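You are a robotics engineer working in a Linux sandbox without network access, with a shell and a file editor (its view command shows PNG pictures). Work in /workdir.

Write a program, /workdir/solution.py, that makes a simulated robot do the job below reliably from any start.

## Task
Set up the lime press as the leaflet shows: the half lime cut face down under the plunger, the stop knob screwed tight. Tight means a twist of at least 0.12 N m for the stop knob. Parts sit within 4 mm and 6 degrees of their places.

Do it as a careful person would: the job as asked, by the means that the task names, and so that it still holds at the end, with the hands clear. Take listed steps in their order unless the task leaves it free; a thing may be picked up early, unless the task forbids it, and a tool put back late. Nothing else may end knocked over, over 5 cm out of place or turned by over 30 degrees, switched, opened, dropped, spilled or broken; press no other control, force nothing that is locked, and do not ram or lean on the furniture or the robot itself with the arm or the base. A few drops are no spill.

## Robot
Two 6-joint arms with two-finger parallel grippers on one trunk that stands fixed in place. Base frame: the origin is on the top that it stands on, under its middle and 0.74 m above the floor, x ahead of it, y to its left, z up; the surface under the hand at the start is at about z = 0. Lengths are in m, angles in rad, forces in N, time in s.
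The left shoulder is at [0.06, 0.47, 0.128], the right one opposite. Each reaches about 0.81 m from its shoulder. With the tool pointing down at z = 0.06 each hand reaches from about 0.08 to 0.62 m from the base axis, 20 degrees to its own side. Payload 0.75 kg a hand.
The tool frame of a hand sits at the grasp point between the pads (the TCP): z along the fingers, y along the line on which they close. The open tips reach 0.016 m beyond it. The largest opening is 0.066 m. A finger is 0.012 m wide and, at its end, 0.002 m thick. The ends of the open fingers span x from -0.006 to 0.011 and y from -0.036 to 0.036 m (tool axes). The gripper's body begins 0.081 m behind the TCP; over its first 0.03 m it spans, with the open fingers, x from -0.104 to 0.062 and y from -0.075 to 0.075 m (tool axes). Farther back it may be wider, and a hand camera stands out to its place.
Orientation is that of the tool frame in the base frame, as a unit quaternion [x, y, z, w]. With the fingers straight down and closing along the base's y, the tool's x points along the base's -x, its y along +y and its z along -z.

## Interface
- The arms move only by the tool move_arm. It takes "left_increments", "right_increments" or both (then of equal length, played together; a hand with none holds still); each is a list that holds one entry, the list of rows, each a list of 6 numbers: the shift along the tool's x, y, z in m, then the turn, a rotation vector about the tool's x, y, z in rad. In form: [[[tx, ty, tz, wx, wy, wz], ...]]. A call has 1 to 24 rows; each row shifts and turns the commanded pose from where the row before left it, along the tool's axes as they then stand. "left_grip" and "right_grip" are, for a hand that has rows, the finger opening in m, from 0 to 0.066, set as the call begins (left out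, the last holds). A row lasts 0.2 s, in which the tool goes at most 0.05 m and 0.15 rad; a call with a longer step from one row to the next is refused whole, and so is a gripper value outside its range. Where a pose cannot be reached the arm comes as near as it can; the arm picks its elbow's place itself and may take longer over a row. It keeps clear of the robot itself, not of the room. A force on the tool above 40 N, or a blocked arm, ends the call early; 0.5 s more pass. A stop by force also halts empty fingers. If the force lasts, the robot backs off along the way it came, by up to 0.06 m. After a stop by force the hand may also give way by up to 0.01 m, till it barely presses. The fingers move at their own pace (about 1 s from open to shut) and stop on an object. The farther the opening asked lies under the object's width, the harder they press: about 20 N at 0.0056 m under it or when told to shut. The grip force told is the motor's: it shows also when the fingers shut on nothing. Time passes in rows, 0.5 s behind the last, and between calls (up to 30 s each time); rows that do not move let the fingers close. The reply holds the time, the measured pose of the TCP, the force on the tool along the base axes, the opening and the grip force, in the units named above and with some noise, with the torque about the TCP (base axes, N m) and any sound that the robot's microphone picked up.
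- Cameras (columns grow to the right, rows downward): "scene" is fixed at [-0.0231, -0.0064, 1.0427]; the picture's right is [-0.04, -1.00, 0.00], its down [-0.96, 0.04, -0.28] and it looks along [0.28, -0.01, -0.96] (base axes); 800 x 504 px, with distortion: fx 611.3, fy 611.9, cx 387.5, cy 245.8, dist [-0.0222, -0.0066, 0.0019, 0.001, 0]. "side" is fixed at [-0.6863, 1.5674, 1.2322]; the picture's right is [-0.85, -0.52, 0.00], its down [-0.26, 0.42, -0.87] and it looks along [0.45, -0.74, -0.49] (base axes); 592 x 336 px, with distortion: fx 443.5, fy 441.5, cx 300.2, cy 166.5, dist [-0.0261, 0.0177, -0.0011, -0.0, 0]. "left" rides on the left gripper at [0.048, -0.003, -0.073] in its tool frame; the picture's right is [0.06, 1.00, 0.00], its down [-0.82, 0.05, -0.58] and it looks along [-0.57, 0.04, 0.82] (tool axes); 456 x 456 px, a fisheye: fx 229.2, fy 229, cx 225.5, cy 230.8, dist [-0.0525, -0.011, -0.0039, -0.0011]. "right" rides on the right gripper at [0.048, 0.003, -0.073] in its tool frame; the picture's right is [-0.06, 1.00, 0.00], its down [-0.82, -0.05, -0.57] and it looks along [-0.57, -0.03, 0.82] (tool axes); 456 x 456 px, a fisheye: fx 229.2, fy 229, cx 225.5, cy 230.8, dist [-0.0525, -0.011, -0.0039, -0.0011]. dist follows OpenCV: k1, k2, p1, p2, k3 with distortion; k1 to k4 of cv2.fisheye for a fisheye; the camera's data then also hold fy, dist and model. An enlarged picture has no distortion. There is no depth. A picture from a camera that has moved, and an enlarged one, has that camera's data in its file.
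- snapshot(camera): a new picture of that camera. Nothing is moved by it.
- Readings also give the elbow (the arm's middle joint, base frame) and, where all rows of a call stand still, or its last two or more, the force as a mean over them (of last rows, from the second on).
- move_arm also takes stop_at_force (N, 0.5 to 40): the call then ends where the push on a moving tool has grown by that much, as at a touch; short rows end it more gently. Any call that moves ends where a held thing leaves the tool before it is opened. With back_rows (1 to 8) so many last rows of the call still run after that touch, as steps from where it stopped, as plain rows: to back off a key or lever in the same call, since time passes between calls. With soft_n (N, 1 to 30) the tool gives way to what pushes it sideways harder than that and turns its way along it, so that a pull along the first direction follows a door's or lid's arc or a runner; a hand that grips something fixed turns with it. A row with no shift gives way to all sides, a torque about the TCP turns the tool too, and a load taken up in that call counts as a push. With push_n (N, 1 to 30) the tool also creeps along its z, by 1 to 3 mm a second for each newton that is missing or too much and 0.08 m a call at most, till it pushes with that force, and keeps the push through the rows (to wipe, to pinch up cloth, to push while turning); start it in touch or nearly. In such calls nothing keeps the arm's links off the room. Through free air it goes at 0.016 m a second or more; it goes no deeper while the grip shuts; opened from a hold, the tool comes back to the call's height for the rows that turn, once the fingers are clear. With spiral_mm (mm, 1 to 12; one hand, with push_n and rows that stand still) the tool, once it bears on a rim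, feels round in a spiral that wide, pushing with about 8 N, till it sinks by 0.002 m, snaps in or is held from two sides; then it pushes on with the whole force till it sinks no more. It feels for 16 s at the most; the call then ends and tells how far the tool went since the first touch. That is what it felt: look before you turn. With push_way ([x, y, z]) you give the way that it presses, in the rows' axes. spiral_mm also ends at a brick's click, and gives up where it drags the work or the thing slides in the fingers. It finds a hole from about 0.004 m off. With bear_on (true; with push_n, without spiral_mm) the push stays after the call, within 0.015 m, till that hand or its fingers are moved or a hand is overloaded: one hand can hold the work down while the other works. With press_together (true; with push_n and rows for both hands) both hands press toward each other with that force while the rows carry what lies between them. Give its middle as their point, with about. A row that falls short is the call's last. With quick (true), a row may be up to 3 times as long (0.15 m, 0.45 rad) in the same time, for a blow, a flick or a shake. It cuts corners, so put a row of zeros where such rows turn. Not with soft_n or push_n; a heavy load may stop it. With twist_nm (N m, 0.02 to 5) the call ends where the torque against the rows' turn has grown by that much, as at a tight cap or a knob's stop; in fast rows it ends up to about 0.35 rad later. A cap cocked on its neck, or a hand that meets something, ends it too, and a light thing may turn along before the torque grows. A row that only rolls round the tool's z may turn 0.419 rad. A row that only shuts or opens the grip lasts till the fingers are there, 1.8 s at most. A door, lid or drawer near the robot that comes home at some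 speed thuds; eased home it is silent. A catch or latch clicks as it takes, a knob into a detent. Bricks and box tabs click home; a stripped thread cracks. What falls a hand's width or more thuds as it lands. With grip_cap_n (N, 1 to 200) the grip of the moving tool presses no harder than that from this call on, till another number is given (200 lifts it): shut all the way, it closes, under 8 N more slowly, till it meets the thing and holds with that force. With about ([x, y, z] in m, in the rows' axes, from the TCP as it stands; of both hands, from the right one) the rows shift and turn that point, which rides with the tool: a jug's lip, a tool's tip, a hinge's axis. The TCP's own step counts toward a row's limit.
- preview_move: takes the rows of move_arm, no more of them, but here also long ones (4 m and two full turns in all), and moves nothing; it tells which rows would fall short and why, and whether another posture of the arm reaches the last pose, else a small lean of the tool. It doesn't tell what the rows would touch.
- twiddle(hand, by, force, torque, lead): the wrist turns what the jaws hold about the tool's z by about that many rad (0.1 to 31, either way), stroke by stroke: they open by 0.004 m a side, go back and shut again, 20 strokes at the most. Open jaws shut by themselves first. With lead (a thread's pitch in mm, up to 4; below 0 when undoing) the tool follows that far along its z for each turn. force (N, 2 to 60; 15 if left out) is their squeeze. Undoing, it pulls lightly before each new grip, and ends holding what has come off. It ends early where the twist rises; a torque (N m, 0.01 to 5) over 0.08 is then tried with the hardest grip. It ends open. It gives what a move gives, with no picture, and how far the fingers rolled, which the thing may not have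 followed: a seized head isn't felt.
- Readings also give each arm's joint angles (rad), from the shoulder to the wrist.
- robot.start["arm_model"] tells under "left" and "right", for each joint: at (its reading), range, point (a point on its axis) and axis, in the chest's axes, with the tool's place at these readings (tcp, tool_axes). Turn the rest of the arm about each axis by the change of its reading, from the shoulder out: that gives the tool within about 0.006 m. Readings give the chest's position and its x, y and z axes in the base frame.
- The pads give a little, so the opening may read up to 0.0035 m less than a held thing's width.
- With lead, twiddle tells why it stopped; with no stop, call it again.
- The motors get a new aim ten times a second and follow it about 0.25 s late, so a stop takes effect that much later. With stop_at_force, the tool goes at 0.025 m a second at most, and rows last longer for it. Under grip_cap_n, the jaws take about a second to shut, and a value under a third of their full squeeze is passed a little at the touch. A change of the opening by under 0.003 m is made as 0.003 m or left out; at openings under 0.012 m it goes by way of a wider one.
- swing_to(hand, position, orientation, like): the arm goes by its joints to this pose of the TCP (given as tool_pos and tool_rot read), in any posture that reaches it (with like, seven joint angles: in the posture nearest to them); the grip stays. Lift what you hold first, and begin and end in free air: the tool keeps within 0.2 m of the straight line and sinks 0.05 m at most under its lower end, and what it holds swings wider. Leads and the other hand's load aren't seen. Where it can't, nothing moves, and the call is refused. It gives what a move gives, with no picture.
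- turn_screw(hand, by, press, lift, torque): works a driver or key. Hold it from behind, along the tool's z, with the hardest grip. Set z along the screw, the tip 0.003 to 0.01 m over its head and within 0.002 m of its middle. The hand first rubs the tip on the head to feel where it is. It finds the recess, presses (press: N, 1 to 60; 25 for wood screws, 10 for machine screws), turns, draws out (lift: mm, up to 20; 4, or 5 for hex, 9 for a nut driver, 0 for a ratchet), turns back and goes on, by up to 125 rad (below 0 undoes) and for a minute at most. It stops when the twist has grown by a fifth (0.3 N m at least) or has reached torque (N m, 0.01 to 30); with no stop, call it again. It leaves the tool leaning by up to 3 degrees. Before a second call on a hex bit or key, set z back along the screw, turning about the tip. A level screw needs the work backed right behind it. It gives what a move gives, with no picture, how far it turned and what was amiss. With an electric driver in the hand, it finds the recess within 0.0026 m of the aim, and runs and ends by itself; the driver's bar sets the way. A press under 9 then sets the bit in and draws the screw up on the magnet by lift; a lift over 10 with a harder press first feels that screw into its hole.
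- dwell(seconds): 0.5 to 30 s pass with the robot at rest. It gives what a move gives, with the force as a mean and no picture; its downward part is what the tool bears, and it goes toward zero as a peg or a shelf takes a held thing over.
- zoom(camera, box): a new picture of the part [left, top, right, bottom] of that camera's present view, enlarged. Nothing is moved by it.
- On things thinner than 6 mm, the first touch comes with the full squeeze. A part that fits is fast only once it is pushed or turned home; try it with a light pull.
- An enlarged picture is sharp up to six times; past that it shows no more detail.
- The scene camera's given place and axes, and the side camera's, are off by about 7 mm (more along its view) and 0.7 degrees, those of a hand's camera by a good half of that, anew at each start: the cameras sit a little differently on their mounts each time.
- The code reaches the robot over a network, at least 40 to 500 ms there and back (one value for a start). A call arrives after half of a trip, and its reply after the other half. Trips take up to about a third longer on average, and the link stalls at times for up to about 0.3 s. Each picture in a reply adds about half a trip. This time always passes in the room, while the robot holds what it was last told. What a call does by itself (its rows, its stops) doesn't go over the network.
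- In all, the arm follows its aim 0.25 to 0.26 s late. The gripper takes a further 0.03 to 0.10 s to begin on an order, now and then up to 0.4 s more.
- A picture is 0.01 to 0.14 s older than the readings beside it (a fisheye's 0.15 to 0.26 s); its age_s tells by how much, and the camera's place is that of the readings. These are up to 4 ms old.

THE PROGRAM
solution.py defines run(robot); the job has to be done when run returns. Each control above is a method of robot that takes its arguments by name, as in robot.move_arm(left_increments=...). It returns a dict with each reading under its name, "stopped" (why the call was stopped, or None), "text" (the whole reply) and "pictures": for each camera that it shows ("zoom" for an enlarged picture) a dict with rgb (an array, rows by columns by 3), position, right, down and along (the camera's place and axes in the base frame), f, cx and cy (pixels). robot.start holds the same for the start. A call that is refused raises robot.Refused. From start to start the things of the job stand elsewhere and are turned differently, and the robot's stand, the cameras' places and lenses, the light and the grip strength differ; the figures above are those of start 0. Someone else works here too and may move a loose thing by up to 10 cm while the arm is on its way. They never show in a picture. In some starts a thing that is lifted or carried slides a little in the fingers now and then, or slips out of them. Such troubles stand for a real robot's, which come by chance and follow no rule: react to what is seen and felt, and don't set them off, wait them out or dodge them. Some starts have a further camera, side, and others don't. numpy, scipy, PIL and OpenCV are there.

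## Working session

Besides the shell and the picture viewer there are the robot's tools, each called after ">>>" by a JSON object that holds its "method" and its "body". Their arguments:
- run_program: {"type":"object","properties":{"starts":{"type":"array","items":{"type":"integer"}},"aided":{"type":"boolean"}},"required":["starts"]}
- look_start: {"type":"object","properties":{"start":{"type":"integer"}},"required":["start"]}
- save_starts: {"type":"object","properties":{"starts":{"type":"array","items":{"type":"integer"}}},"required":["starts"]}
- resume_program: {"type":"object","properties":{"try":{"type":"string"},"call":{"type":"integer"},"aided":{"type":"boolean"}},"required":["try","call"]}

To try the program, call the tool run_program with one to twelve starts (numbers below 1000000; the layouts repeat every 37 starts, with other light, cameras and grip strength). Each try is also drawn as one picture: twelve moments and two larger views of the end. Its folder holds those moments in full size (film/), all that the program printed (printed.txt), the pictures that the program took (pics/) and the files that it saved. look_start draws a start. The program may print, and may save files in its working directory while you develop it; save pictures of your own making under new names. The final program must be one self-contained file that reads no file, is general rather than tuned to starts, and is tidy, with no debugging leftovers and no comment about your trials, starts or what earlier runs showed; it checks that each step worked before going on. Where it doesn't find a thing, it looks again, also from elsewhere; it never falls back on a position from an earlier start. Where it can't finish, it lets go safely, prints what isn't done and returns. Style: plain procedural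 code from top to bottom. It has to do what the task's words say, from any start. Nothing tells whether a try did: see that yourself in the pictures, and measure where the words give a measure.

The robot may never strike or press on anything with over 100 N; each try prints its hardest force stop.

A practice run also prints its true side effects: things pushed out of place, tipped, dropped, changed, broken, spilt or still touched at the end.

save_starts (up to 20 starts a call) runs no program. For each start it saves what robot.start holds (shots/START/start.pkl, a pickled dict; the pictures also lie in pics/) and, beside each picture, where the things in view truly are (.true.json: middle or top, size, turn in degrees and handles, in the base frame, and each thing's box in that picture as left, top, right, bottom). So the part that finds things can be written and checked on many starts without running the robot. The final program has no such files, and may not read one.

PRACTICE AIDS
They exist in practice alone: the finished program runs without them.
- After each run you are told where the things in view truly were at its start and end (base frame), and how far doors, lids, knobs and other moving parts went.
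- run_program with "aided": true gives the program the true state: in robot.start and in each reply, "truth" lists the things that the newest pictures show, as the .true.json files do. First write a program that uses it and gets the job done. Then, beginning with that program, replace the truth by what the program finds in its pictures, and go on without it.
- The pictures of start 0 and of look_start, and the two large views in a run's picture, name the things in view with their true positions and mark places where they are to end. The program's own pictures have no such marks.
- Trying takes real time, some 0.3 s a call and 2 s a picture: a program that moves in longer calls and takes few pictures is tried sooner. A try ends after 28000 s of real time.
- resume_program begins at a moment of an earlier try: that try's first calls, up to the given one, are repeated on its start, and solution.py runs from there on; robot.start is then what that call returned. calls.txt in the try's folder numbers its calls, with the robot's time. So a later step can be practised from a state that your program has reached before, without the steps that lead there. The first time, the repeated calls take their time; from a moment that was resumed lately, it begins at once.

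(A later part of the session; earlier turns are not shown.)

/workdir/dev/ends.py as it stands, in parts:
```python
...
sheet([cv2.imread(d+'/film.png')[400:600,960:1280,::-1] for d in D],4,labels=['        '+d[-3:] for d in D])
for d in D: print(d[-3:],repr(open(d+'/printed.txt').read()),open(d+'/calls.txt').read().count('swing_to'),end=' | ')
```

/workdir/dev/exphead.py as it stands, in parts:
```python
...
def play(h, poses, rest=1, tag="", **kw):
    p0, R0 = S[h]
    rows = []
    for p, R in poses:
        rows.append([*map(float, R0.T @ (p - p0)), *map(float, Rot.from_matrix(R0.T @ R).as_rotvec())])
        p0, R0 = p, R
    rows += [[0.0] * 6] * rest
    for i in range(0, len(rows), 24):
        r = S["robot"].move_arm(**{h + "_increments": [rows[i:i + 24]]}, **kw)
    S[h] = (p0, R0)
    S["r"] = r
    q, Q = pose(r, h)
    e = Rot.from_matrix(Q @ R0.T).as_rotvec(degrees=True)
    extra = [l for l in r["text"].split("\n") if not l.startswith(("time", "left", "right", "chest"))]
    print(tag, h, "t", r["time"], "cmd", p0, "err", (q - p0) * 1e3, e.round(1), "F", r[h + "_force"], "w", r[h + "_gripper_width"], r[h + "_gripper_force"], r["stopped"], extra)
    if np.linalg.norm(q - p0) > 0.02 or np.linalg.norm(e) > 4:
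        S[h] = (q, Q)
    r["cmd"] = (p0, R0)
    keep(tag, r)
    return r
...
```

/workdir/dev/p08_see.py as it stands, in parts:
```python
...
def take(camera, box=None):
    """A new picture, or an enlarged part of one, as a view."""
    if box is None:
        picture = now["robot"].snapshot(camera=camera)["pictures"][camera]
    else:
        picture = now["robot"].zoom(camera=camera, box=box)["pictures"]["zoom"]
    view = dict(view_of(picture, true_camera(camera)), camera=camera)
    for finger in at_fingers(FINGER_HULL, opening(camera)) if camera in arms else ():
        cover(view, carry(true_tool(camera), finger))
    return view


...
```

View /workdir/pics/a.png

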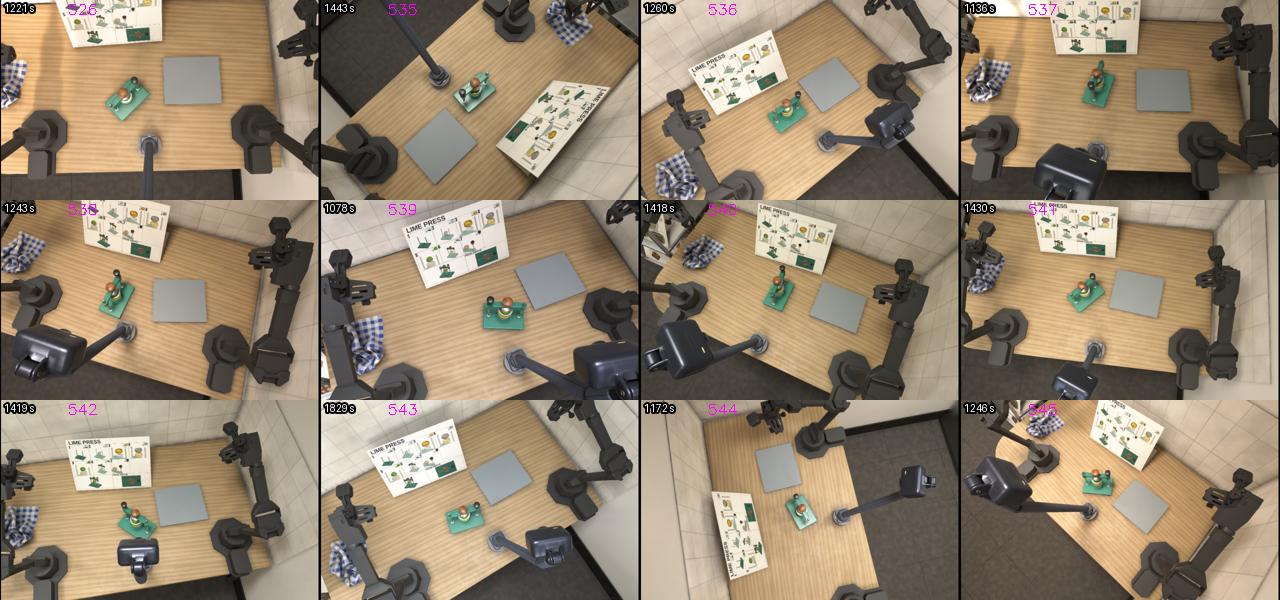

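>>> {"method": "run_program", "body": {"starts": [546,547,548,549,550,551,552,553,554,555,556,557]}}

```text
start 546: the program ran to its end; ended at 1152 s after 582 calls; force stops 0; side effects: none; picture: runs/081_start546/film.png
truly, at the start (base frame, m): lime press base middle [0.277, 0.001, 0.092], turned 80.0 degrees; juice glass middle [0.349, -0.449, 0.036], turned 20.0 degrees; drip collar middle [0.214, -0.285, 0.017], turned 8.0 degrees; pip strainer middle [0.232, -0.426, 0.019], turned -13.0 degrees; half lime middle [0.493, -0.237, 0.013], turned 88.0 degrees; plunger bar middle [0.38, -0.25, 0.042], turned -142.0 degrees; stop knob middle [0.347, -0.345, 0.024], turned 90.0 degrees; press board middle [0.335, -0.3, 0.005], turned -90.0 degrees
truly, at the end (base frame, m): lime press base middle [0.276, 0.002, 0.092], turned 81.0 degrees; juice glass middle [0.277, 0.0, 0.048], turned 148.0 degrees; drip collar middle [0.277, -0.001, 0.082], turned 179.0 degrees; pip strainer middle [0.278, 0.0, 0.095], turned 50.0 degrees; half lime middle [0.278, 0.0, 0.112], turned 38.0 degrees; plunger bar middle [0.276, 0.001, 0.157], turned -99.0 degrees; stop knob middle [0.287, 0.066, 0.186], turned 55.0 degrees; press board middle [0.335, -0.3, 0.005], turned -90.0 degrees

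start 547: the program ran to its end; ended at 1117 s after 559 calls; force stops 0; side effects: none; picture: runs/081_start547/film.png
truly, at the start (base frame, m): lime press base middle [0.236, 0.094, 0.092], turned 117.0 degrees; juice glass middle [0.184, -0.113, 0.037], turned 139.0 degrees; drip collar middle [0.229, -0.374, 0.011], turned -168.0 degrees; pip strainer middle [0.406, 0.0, 0.009], turned 104.0 degrees; half lime middle [0.507, -0.184, 0.013], turned -121.0 degrees; plunger bar middle [0.402, -0.18, 0.042], turned -84.0 degrees; stop knob middle [0.32, -0.183, 0.024], turned 148.0 degrees; press board middle [0.316, -0.168, 0.005], turned -84.0 degrees; lime press leaflet middle [0.574, 0.128, 0.133], turned -91.0 degrees
truly, at the end (base frame, m): lime press base middle [0.235, 0.094, 0.092], turned 118.0 degrees; juice glass middle [0.235, 0.093, 0.048], turned 128.0 degrees; drip collar middle [0.235, 0.093, 0.082], turned -56.0 degrees; pip strainer middle [0.235, 0.094, 0.095], turned 138.0 degrees; half lime middle [0.236, 0.095, 0.112], turned -170.0 degrees; plunger bar middle [0.235, 0.093, 0.157], turned -62.0 degrees; stop knob middle [0.205, 0.151, 0.186], turned 104.0 degrees

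start 548: the program ran to its end; ended at 1231 s after 560 calls; force stops 0; side effects: none; picture: runs/081_start548/film.png
truly, at the start (base frame, m): lime press base middle [0.214, 0.1, 0.092], turned 105.0 degrees; juice glass middle [0.281, -0.338, 0.03], turned -57.0 degrees; drip collar middle [0.224, -0.054, 0.021], turned 26.0 degrees; pip strainer middle [0.137, -0.184, 0.016], turned 1.0 degrees; half lime middle [0.178, -0.387, 0.013], turned 177.0 degrees; plunger bar middle [0.404, -0.127, 0.038], turned 180.0 degrees; stop knob middle [0.252, -0.173, 0.024], turned 61.0 degrees; press board middle [0.257, -0.178, 0.005], turned -90.0 degrees; lime press leaflet middle [0.505, 0.152, 0.133], turned -87.0 degrees
truly, at the end (base frame, m): lime press base middle [0.214, 0.1, 0.092], turned 105.0 degrees; juice glass middle [0.215, 0.1, 0.048], turned 55.0 degrees; drip collar middle [0.216, 0.1, 0.082], turned 17.0 degrees; pip strainer middle [0.215, 0.101, 0.095], turned 81.0 degrees; half lime middle [0.214, 0.099, 0.112], turned 16.0 degrees; plunger bar middle [0.215, 0.1, 0.157], turned 105.0 degrees; stop knob middle [0.198, 0.163, 0.186], turned 178.0 degrees

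start 549: the program ran to its end; ended at 1151 s after 592 calls; force stops 0; side effects: none; picture: runs/081_start549/film.png
truly, at the start (base frame, m): lime press base middle [0.197, 0.036, 0.092], turned 49.0 degrees; juice glass middle [0.133, -0.242, 0.035], turned -3.0 degrees; drip collar middle [0.257, -0.317, 0.021], turned 65.0 degrees; pip strainer middle [0.177, -0.145, 0.019], turned -135.0 degrees; half lime middle [0.234, -0.429, 0.013], turned -70.0 degrees; plunger bar middle [0.363, -0.159, 0.042], turned 81.0 degrees; stop knob middle [0.268, -0.224, 0.024], turned -148.0 degrees; lime press leaflet middle [0.537, 0.111, 0.133], turned -87.0 degrees; press board middle [0.266, -0.237, 0.005], turned -83.0 degrees
truly, at the end (base frame, m): lime press base middle [0.197, 0.036, 0.092], turned 49.0 degrees; juice glass middle [0.197, 0.034, 0.048], turned -55.0 degrees; drip collar middle [0.197, 0.035, 0.082], turned 174.0 degrees; pip strainer middle [0.197, 0.036, 0.095], turned -87.0 degrees; half lime middle [0.197, 0.035, 0.112], turned 34.0 degrees; plunger bar middle [0.197, 0.035, 0.157], turned 49.0 degrees; stop knob middle [0.24, 0.084, 0.186], turned -89.0 degrees; press board middle [0.266, -0.237, 0.005], turned -83.0 degrees

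start 550: the program ran to its end; ended at 1664 s after 651 calls; force stops 2, the hardest at 40 N; side effects: none; picture: runs/081_start550/film.png
truly, at the start (base frame, m): lime press base middle [0.247, 0.012, 0.092], turned 31.0 degrees; juice glass middle [0.254, -0.148, 0.036], turned 176.0 degrees; drip collar middle [0.433, -0.099, 0.011], turned 28.0 degrees; pip strainer middle [0.342, -0.427, 0.017], turned 146.0 degrees; half lime middle [0.176, -0.15, 0.013], turned -133.0 degrees; plunger bar middle [0.482, -0.287, 0.038], turned 138.0 degrees; stop knob middle [0.37, -0.319, 0.024], turned -144.0 degrees; press board middle [0.343, -0.29, 0.005], turned -88.0 degrees; lime press leaflet middle [0.595, 0.026, 0.133], turned -90.0 degrees
truly, at the end (base frame, m): lime press base middle [0.247, 0.012, 0.092], turned 31.0 degrees; juice glass middle [0.247, 0.012, 0.048], turned 172.0 degrees; drip collar middle [0.19, -0.279, 0.011], turned -62.0 degrees; pip strainer middle [0.342, -0.428, 0.017], turned 146.0 degrees; half lime middle [0.176, -0.15, 0.013], turned -133.0 degrees; plunger bar middle [0.483, -0.286, 0.038], turned 138.0 degrees; stop knob middle [0.37, -0.319, 0.024], turned -144.0 degrees; lime press leaflet middle [0.595, 0.026, 0.133], turned -90.0 degrees; press board middle [0.343, -0.29, 0.005], turned -88.0 degrees
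Not done: the stop knob is not tight
Not done: the collar is not in its place
Not done: the strainer is not in its place
Not done: the lime is not in its place
Not done: the bar is not in its place
Not done: the knob is not in its place

start 551: the program ran to its end; ended at 1008 s after 546 calls; force stops 0; side effects: none; picture: runs/081_start551/film.png
truly, at the start (base frame, m): lime press base middle [0.193, 0.031, 0.092], turned -135.0 degrees; juice glass middle [0.138, -0.148, 0.03], turned 71.0 degrees; drip collar middle [0.175, -0.275, 0.016], turned -59.0 degrees; pip strainer middle [0.297, -0.386, 0.019], turned -163.0 degrees; half lime middle [0.346, -0.058, 0.013], turned -57.0 degrees; plunger bar middle [0.434, -0.289, 0.04], turned -24.0 degrees; stop knob middle [0.272, -0.251, 0.024], turned 36.0 degrees; press board middle [0.304, -0.269, 0.005], turned -87.0 degrees; lime press leaflet middle [0.55, 0.104, 0.133], turned -90.0 degrees
truly, at the end (base frame, m): lime press base middle [0.19, 0.031, 0.092], turned -133.0 degrees; juice glass middle [0.191, 0.031, 0.048], turned -168.0 degrees; drip collar middle [0.19, 0.031, 0.082], turned -100.0 degrees; pip strainer middle [0.189, 0.031, 0.095], turned -79.0 degrees; half lime middle [0.189, 0.03, 0.112], turned -58.0 degrees; plunger bar middle [0.19, 0.031, 0.157], turned -133.0 degrees; stop knob middle [0.146, -0.017, 0.186], turned 64.0 degrees; press board middle [0.304, -0.269, 0.005], turned -87.0 degrees

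start 552: the program ran to its end; ended at 1330 s after 564 calls; force stops 0; side effects: none; picture: runs/081_start552/film.png
truly, at the start (base frame, m): lime press base middle [0.291, 0.093, 0.092], turned -86.0 degrees; juice glass middle [0.187, -0.113, 0.04], turned -76.0 degrees; drip collar middle [0.394, -0.083, 0.021], turned -158.0 degrees; pip strainer middle [0.263, -0.386, 0.009], turned 163.0 degrees; half lime middle [0.181, -0.015, 0.013], turned -14.0 degrees; plunger bar middle [0.444, -0.214, 0.04], turned -2.0 degrees; stop knob middle [0.322, -0.201, 0.024], turned 135.0 degrees; press board middle [0.31, -0.205, 0.005], turned -80.0 degrees; lime press leaflet middle [0.595, 0.166, 0.133], turned -96.0 degrees
truly, at the end (base frame, m): lime press base middle [0.285, 0.091, 0.092], turned -91.0 degrees; juice glass middle [0.285, 0.091, 0.048], turned -95.0 degrees; drip collar middle [0.286, 0.091, 0.082], turned -164.0 degrees; pip strainer middle [0.286, 0.091, 0.095], turned -114.0 degrees; half lime middle [0.284, 0.093, 0.112], turned 55.0 degrees; plunger bar middle [0.286, 0.091, 0.157], turned 89.0 degrees; stop knob middle [0.285, 0.026, 0.186], turned 108.0 degrees; press board middle [0.31, -0.205, 0.005], turned -80.0 degrees

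start 553: the program ran to its end; ended at 1110 s after 543 calls; force stops 0; side effects: none; picture: runs/081_start553/film.png
truly, at the start (base frame, m): lime press base middle [0.291, 0.084, 0.092], turned -92.0 degrees; juice glass middle [0.181, -0.158, 0.03], turned -65.0 degrees; drip collar middle [0.397, -0.111, 0.021], turned 60.0 degrees; pip strainer middle [0.168, -0.06, 0.009], turned 97.0 degrees; half lime middle [0.24, -0.33, 0.018], turned 152.0 degrees; plunger bar middle [0.485, -0.248, 0.038], turned 5.0 degrees; stop knob middle [0.358, -0.202, 0.024], turned -112.0 degrees; press board middle [0.344, -0.184, 0.005], turned -93.0 degrees; lime press leaflet middle [0.585, 0.141, 0.133], turned -90.0 degrees
truly, at the end (base frame, m): lime press base middle [0.287, 0.083, 0.092], turned -95.0 degrees; juice glass middle [0.287, 0.084, 0.048], turned -70.0 degrees; drip collar middle [0.287, 0.083, 0.082], turned 74.0 degrees; pip strainer middle [0.287, 0.082, 0.095], turned 146.0 degrees; half lime middle [0.287, 0.084, 0.112], turned -46.0 degrees; plunger bar middle [0.286, 0.084, 0.157], turned 85.0 degrees; stop knob middle [0.282, 0.019, 0.186], turned -171.0 degrees; press board middle [0.344, -0.184, 0.005], turned -93.0 degrees

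start 554: the program ran to its end; ended at 1406 s after 677 calls; force stops 0; side effects: none; picture: runs/081_start554/film.png
truly, at the start (base frame, m): lime press base middle [0.265, 0.083, 0.092], turned 40.0 degrees; juice glass middle [0.292, -0.283, 0.04], turned -96.0 degrees; drip collar middle [0.209, -0.176, 0.011], turned -10.0 degrees; pip strainer middle [0.222, -0.363, 0.009], turned 0.0 degrees; half lime middle [0.262, -0.07, 0.023], turned -177.0 degrees; plunger bar middle [0.486, -0.198, 0.038], turned 59.0 degrees; stop knob middle [0.363, -0.209, 0.024], turned -29.0 degrees; press board middle [0.35, -0.191, 0.005], turned -91.0 degrees; lime press leaflet middle [0.584, 0.169, 0.133], turned -93.0 degrees
truly, at the end (base frame, m): lime press base middle [0.265, 0.083, 0.092], turned 40.0 degrees; juice glass middle [0.265, 0.085, 0.048], turned -98.0 degrees; drip collar middle [0.265, 0.085, 0.082], turned 119.0 degrees; pip strainer middle [0.264, 0.084, 0.095], turned -9.0 degrees; half lime middle [0.266, 0.084, 0.112], turned -156.0 degrees; plunger bar middle [0.265, 0.083, 0.157], turned 40.0 degrees; stop knob middle [0.315, 0.125, 0.186], turned 10.0 degrees; press board middle [0.349, -0.192, 0.005], turned -91.0 degrees

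start 555: the program ran to its end; ended at 1141 s after 546 calls; force stops 0; side effects: none; picture: runs/081_start555/film.png
truly, at the start (base frame, m): lime press base middle [0.293, 0.068, 0.092], turned -179.0 degrees; juice glass middle [0.244, -0.386, 0.03], turned 170.0 degrees; drip collar middle [0.202, -0.191, 0.012], turned 78.0 degrees; pip strainer middle [0.439, -0.089, 0.019], turned 27.0 degrees; half lime middle [0.314, -0.122, 0.023], turned 68.0 degrees; plunger bar middle [0.506, -0.23, 0.037], turned -37.0 degrees; stop knob middle [0.347, -0.209, 0.024], turned 38.0 degrees; press board middle [0.334, -0.208, 0.005], turned -91.0 degrees; lime press leaflet middle [0.607, 0.156, 0.133], turned -90.0 degrees
truly, at the end (base frame, m): lime press base middle [0.293, 0.068, 0.092], turned -179.0 degrees; juice glass middle [0.293, 0.067, 0.048], turned -15.0 degrees; drip collar middle [0.292, 0.068, 0.082], turned 170.0 degrees; pip strainer middle [0.292, 0.067, 0.095], turned 129.0 degrees; half lime middle [0.294, 0.068, 0.112], turned -9.0 degrees; plunger bar middle [0.293, 0.068, 0.157], turned 1.0 degrees; stop knob middle [0.228, 0.067, 0.186], turned 81.0 degrees; press board middle [0.334, -0.208, 0.005], turned -91.0 degrees

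start 556: the program ran to its end; ended at 1873 s after 646 calls; force stops 0; side effects: none; picture: runs/081_start556/film.png
truly, at the start (base frame, m): lime press base middle [0.3, 0.058, 0.092], turned 89.0 degrees; juice glass middle [0.242, -0.425, 0.03], turned -119.0 degrees; drip collar middle [0.388, -0.363, 0.017], turned -159.0 degrees; pip strainer middle [0.217, -0.274, 0.019], turned -6.0 degrees; half lime middle [0.299, -0.154, 0.023], turned -85.0 degrees; plunger bar middle [0.42, -0.141, 0.042], turned 67.0 degrees; stop knob middle [0.334, -0.261, 0.024], turned 85.0 degrees; press board middle [0.326, -0.215, 0.005], turned -95.0 degrees; lime press leaflet middle [0.602, 0.095, 0.133], turned -92.0 degrees
truly, at the end (base frame, m): lime press base middle [0.3, 0.058, 0.092], turned 89.0 degrees; juice glass middle [0.3, 0.058, 0.048], turned -18.0 degrees; drip collar middle [0.301, 0.057, 0.082], turned -62.0 degrees; pip strainer middle [0.301, 0.057, 0.095], turned 129.0 degrees; half lime middle [0.301, 0.058, 0.112], turned 163.0 degrees; plunger bar middle [0.3, 0.058, 0.157], turned 89.0 degrees; stop knob middle [0.301, 0.123, 0.192], turned 42.0 degrees; press board middle [0.326, -0.215, 0.005], turned -95.0 degrees
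Not done: the stop knob is not tight

start 557: the program ran to its end; ended at 1075 s after 540 calls; force stops 0; side effects: none; picture: runs/081_start557/film.png
truly, at the start (base frame, m): lime press base middle [0.334, 0.015, 0.092], turned 38.0 degrees; juice glass middle [0.211, -0.333, 0.03], turned 121.0 degrees; drip collar middle [0.249, -0.478, 0.011], turned -99.0 degrees; pip strainer middle [0.458, -0.263, 0.019], turned -169.0 degrees; half lime middle [0.265, -0.206, 0.023], turned -161.0 degrees; plunger bar middle [0.481, -0.397, 0.032], turned 88.0 degrees; stop knob middle [0.305, -0.329, 0.024], turned 142.0 degrees; press board middle [0.354, -0.283, 0.005], turned -92.0 degrees
truly, at the end (base frame, m): lime press base middle [0.334, 0.019, 0.092], turned 41.0 degrees; juice glass middle [0.334, 0.02, 0.048], turned -55.0 degrees; drip collar middle [0.335, 0.019, 0.082], turned -160.0 degrees; pip strainer middle [0.336, 0.019, 0.095], turned 106.0 degrees; half lime middle [0.336, 0.019, 0.112], turned -72.0 degrees; plunger bar middle [0.334, 0.02, 0.157], turned 41.0 degrees; stop knob middle [0.383, 0.061, 0.186], turned -126.0 degrees; press board middle [0.353, -0.283, 0.005], turned -93.0 degrees
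```

View /workdir/runs/081_start550/film.png

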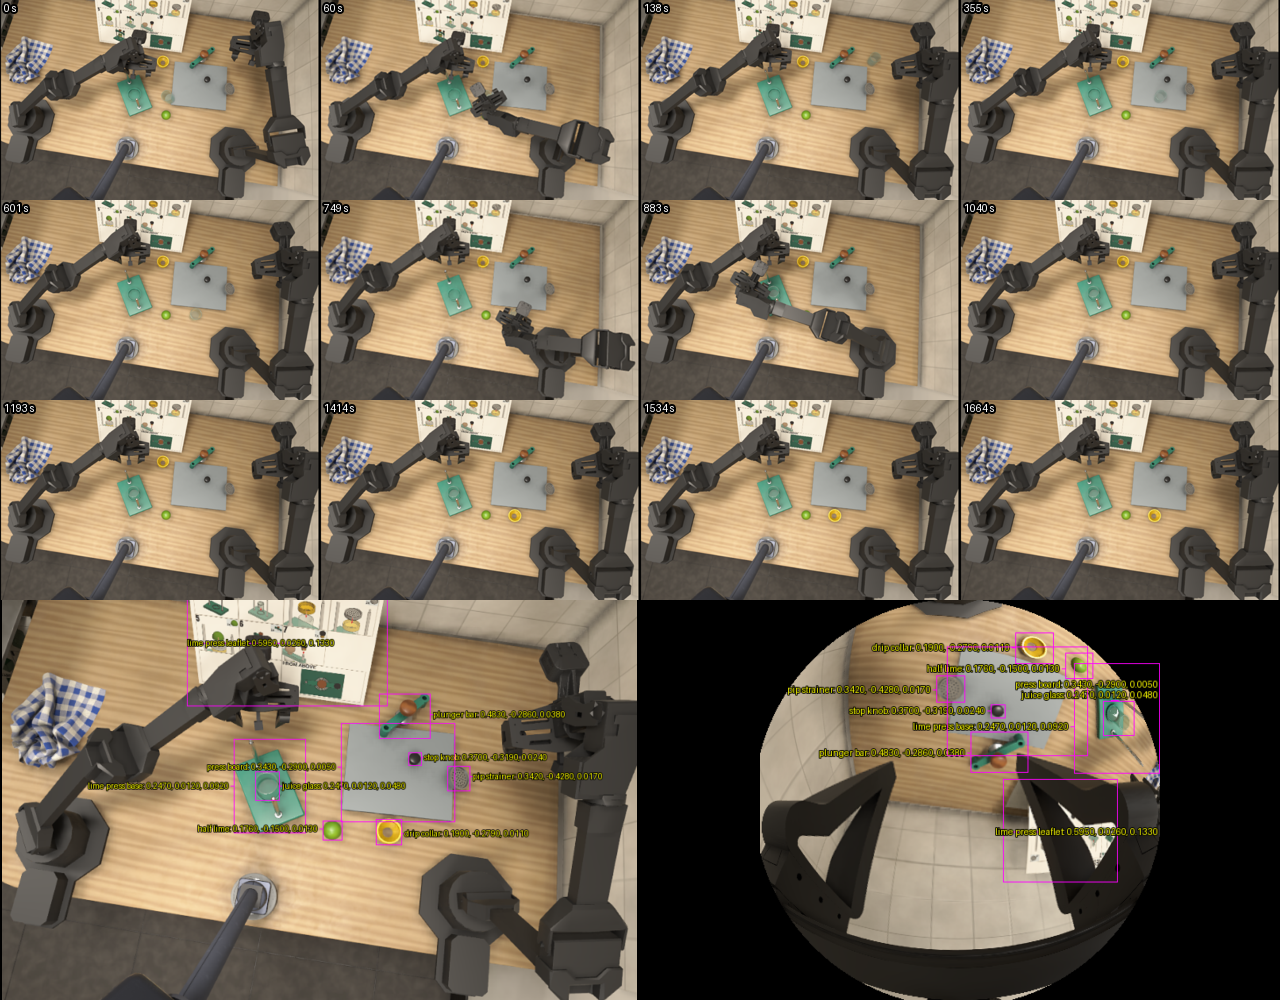

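View /workdir/runs/081_start556/film.png

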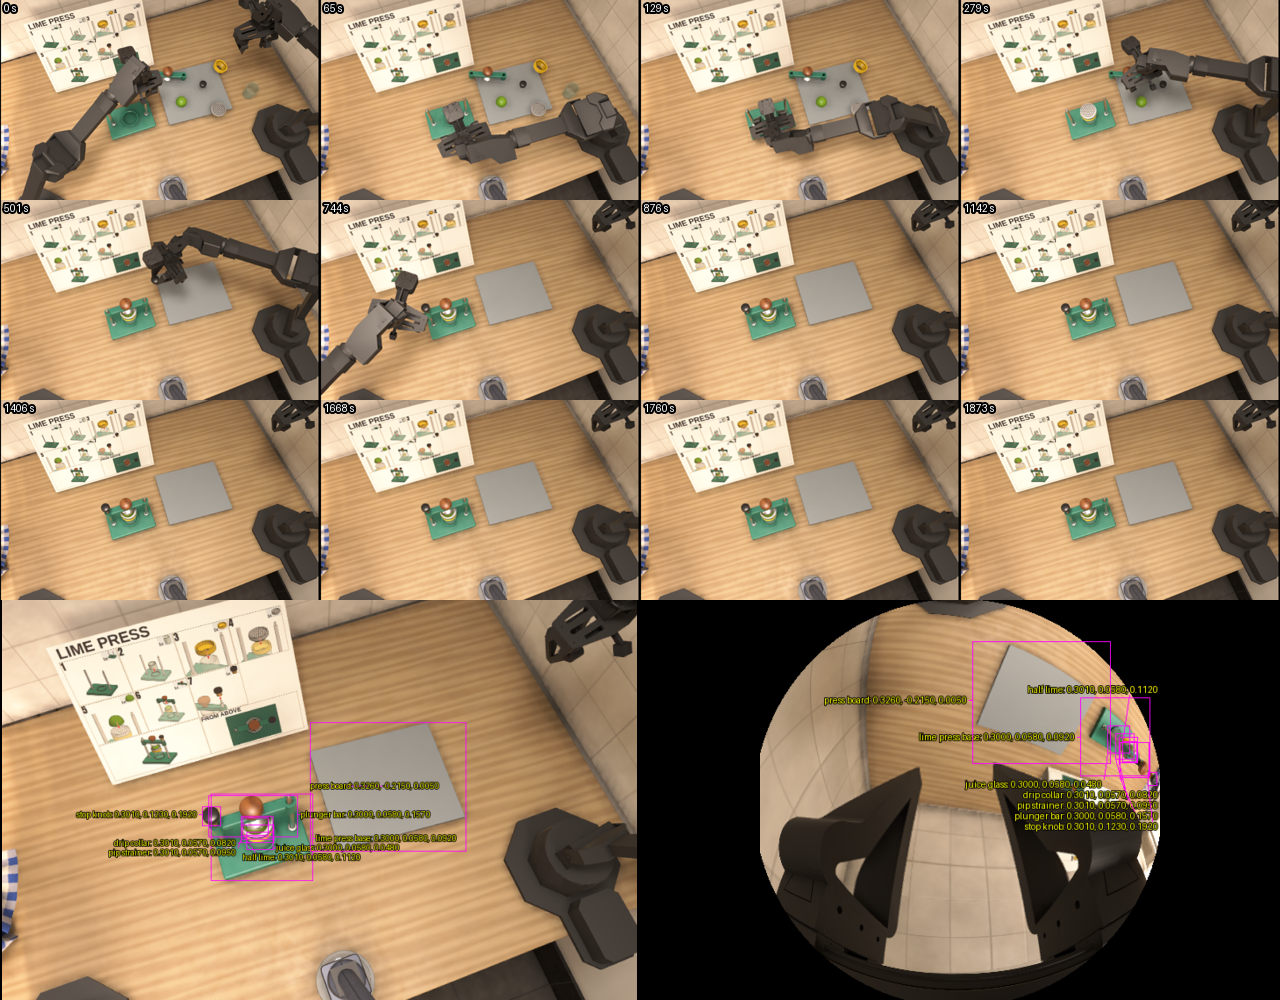

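```bash
cd /workdir; cmp solution.py dev/clean_v6.py && echo same; ls runs/081_start550 runs/081_start556; ls runs/081_start550/pics | wc -l
```

```text
same
runs/081_start550:
calls.txt
film
film.png
pics
printed.txt
solution.py

runs/081_start556:
calls.txt
film
film.png
pics
printed.txt
solution.py
422
```

```bash
cd /workdir/runs; head -14 081_start550/calls.txt | tr '\n' '|'; echo; head -10 081_start551/calls.txt | tr '\n' '|'; echo; echo; awk '$2>500 && $2<800' 081_start556/calls.txt | sed 's/ s / /; s/move_arm/m/; s/snapshot/S/; s/swing_to/A/' | tr '\n' '|'; ls 081_start556/pics | grep png | tr '\n' ' ' | cut -c1-2500
```

```text
1 2.8 s move_arm|2 4.1 s move_arm|3 5.1 s swing_to|4 6.1 s move_arm|5 7.7 s move_arm|6 8.5 s swing_to|7 8.6 s snapshot|8 8.8 s snapshot|9 11.4 s zoom|10 12.4 s snapshot|11 12.6 s snapshot|12 13.3 s zoom|13 14.2 s zoom|14 16.2 s zoom|
1 2.6 s move_arm|2 4.6 s move_arm|3 5.4 s swing_to|4 7.0 s move_arm|5 9.4 s move_arm|6 10.2 s swing_to|7 10.2 s snapshot|8 10.4 s snapshot|9 13.3 s zoom|10 14.3 s snapshot|

204 501.0 m|205 505.9 m|206 506.1 S|207 507.2 zoom|208 509.6 m|209 512.2 m|210 512.4 S|211 513.4 zoom|212 516.1 m|213 518.5 m|214 518.6 S|215 519.6 zoom|216 522.0 m|217 524.5 m|218 524.7 S|219 525.7 zoom|220 528.0 m|221 530.3 m|222 530.5 S|223 531.3 zoom|224 537.7 m|225 540.2 m|226 541.1 A|227 547.2 m|228 547.4 S|229 555.3 m|230 557.8 m|231 558.0 S|232 566.5 m|233 572.0 m|234 575.7 m|235 575.9 S|236 584.0 m|237 588.9 m|238 589.0 S|239 597.2 m|240 598.9 m|241 599.2 S|242 607.0 m|243 607.9 A|244 609.5 m|245 610.4 A|246 610.7 S|247 618.2 m|248 619.5 m|249 619.7 S|250 620.3 zoom|251 620.8 S|252 627.3 m|253 628.6 m|254 629.5 A|255 635.5 m|256 635.7 S|257 643.7 m|258 646.4 m|259 646.6 S|260 655.3 m|261 660.8 m|262 664.9 m|263 665.1 S|264 673.4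 m|265 678.2 m|266 678.4 S|267 686.4 m|268 688.1 m|269 688.3 S|270 696.0 m|271 697.0 A|272 698.5 m|273 699.5 A|274 699.6 S|275 707.1 m|276 708.4 m|277 708.7 S|278 709.3 zoom|279 709.7 S|280 716.2 m|281 717.6 m|282 718.5 A|283 724.6 m|284 724.8 S|285 732.6 m|286 735.3 m|287 735.5 S|288 744.1 m|289 749.6 m|290 753.7 m|291 753.9 S|292 761.8 m|293 766.7 m|294 766.9 S|295 774.9 m|296 776.6 m|297 776.8 S|298 784.5 m|299 785.4 A|300 787.0 m|301 787.9 A|302 788.1 S|303 795.6 m|304 796.9 m|305 797.1 S|306 797.7 zoom|307 798.2 S|000_left.png 000_right.png 000_scene.png 000_side.png 010_scene.png 011_scene.png 012_zoom.png 013_scene.png 014_scene.png 015_zoom.png 016_zoom.png 017_zoom.png 018_zoom.png 020_zoom.png 021_zoom.png 024_right.png 028_right.png 034_right.png 035_right.png 036_zoom.png 038_zoom.png 043_right.png 046_right.png 053_right.png 059_right.png 063_right.png 067_right.png 072_right.png 079_right.png 082_right.png 089_right.png 094_right.png 098_right.png 103_right.png 108_right.png 110_right.png 120_right.png 125_right.png 129_right.png 135_right.png 140_right.png 141_zoom.png 143_right.png 148_scene.png 151_right.png 152_right.png 157_scene.png 158_zoom.png 161_right.png 162_zoom.png 166_right.png 167_zoom.png 169_right.png 170_zoom.png 178_right.png 179_zoom.png 185_right.png 186_zoom.png 187_right.png 188_zoom.png 193_right.png 198_right.png 199_zoom.png 201_right.png 202_zoom.png 211_right.png 214_right.png 218_right.png 224_right.png 229_right.png 230_zoom.png 232_right.png 233_zoom.png 239_right.png 240_zoom.png 244_right.png 245_zoom.png 248_right.png 249_zoom.png 252_right.png 253_zoom.png 256_right.png 257_zoom.png 261_right.png 262_zoom.png 267_left.png 271_left.png 275_left.png 279_left.png 282_left.png 287_scene.png 290_right.png 291_zoom.png 292_right.png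 297_left.png 301_left.png 305_left.png 309_left.png 312_left.png 317_scene.png 320_right.png 321_zoom.png 322_right.png 327_left.png 330_left.png 335_left.png 338_left.png 341_left.png 347_scene.png 350_right.png 351_zoom.png 352_right.png 357_left.png 360_left.png 365_left.png 368_left.png 371_left.png 376_scene.png 379_right.png 380_zoom.png 381_right.png 386_left.png 389_left.png 394_left.png 397_left.png 400_left.png 405_scene.png 408_right.png 409_zoom.png 410_right.png 415_left.png 418_left.png 423_left.png 426_left.png 429_left.png 434_scene.png 437_right.png 438_zoom.png 439_right.png 444_left.png 447_left.png 451_left.png 455_left.png 458_left.png 463_scene.png 466_right.png 467_zoom.png 468_right.png 473_left.png 476_left.png 480_left.png 484_left.png 487_left.png 492_scene.png 495_right.png 496_zoom.png 497_right.png 502_left.png 505_left.png 509_left.png 513_left.png 516_left.png 521_scene.png 524_right.png 525_zoom.png 526_right.png 531_left.png 534_left.png 538_left.png 541_left.png 545_left.png 550_scene.png 553_right.png 554_zoom.png 555_right.png 560_left.png 563_left.png 567_left.png 570_left.png 574_left.png 579_scene.png 582_right.png 583_zoom.png 584_right.png 589_left.png 592_le
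```

>>> {"method": "save_starts", "body": {"starts": [550,556]}}

```text
shots/550: start.pkl, pics/000_scene.true.json, pics/000_right.true.json, pics/000_left.true.json, pics/000_side.true.json
shots/556: start.pkl, pics/000_scene.true.json, pics/000_right.true.json, pics/000_left.true.json, pics/000_side.true.json
```

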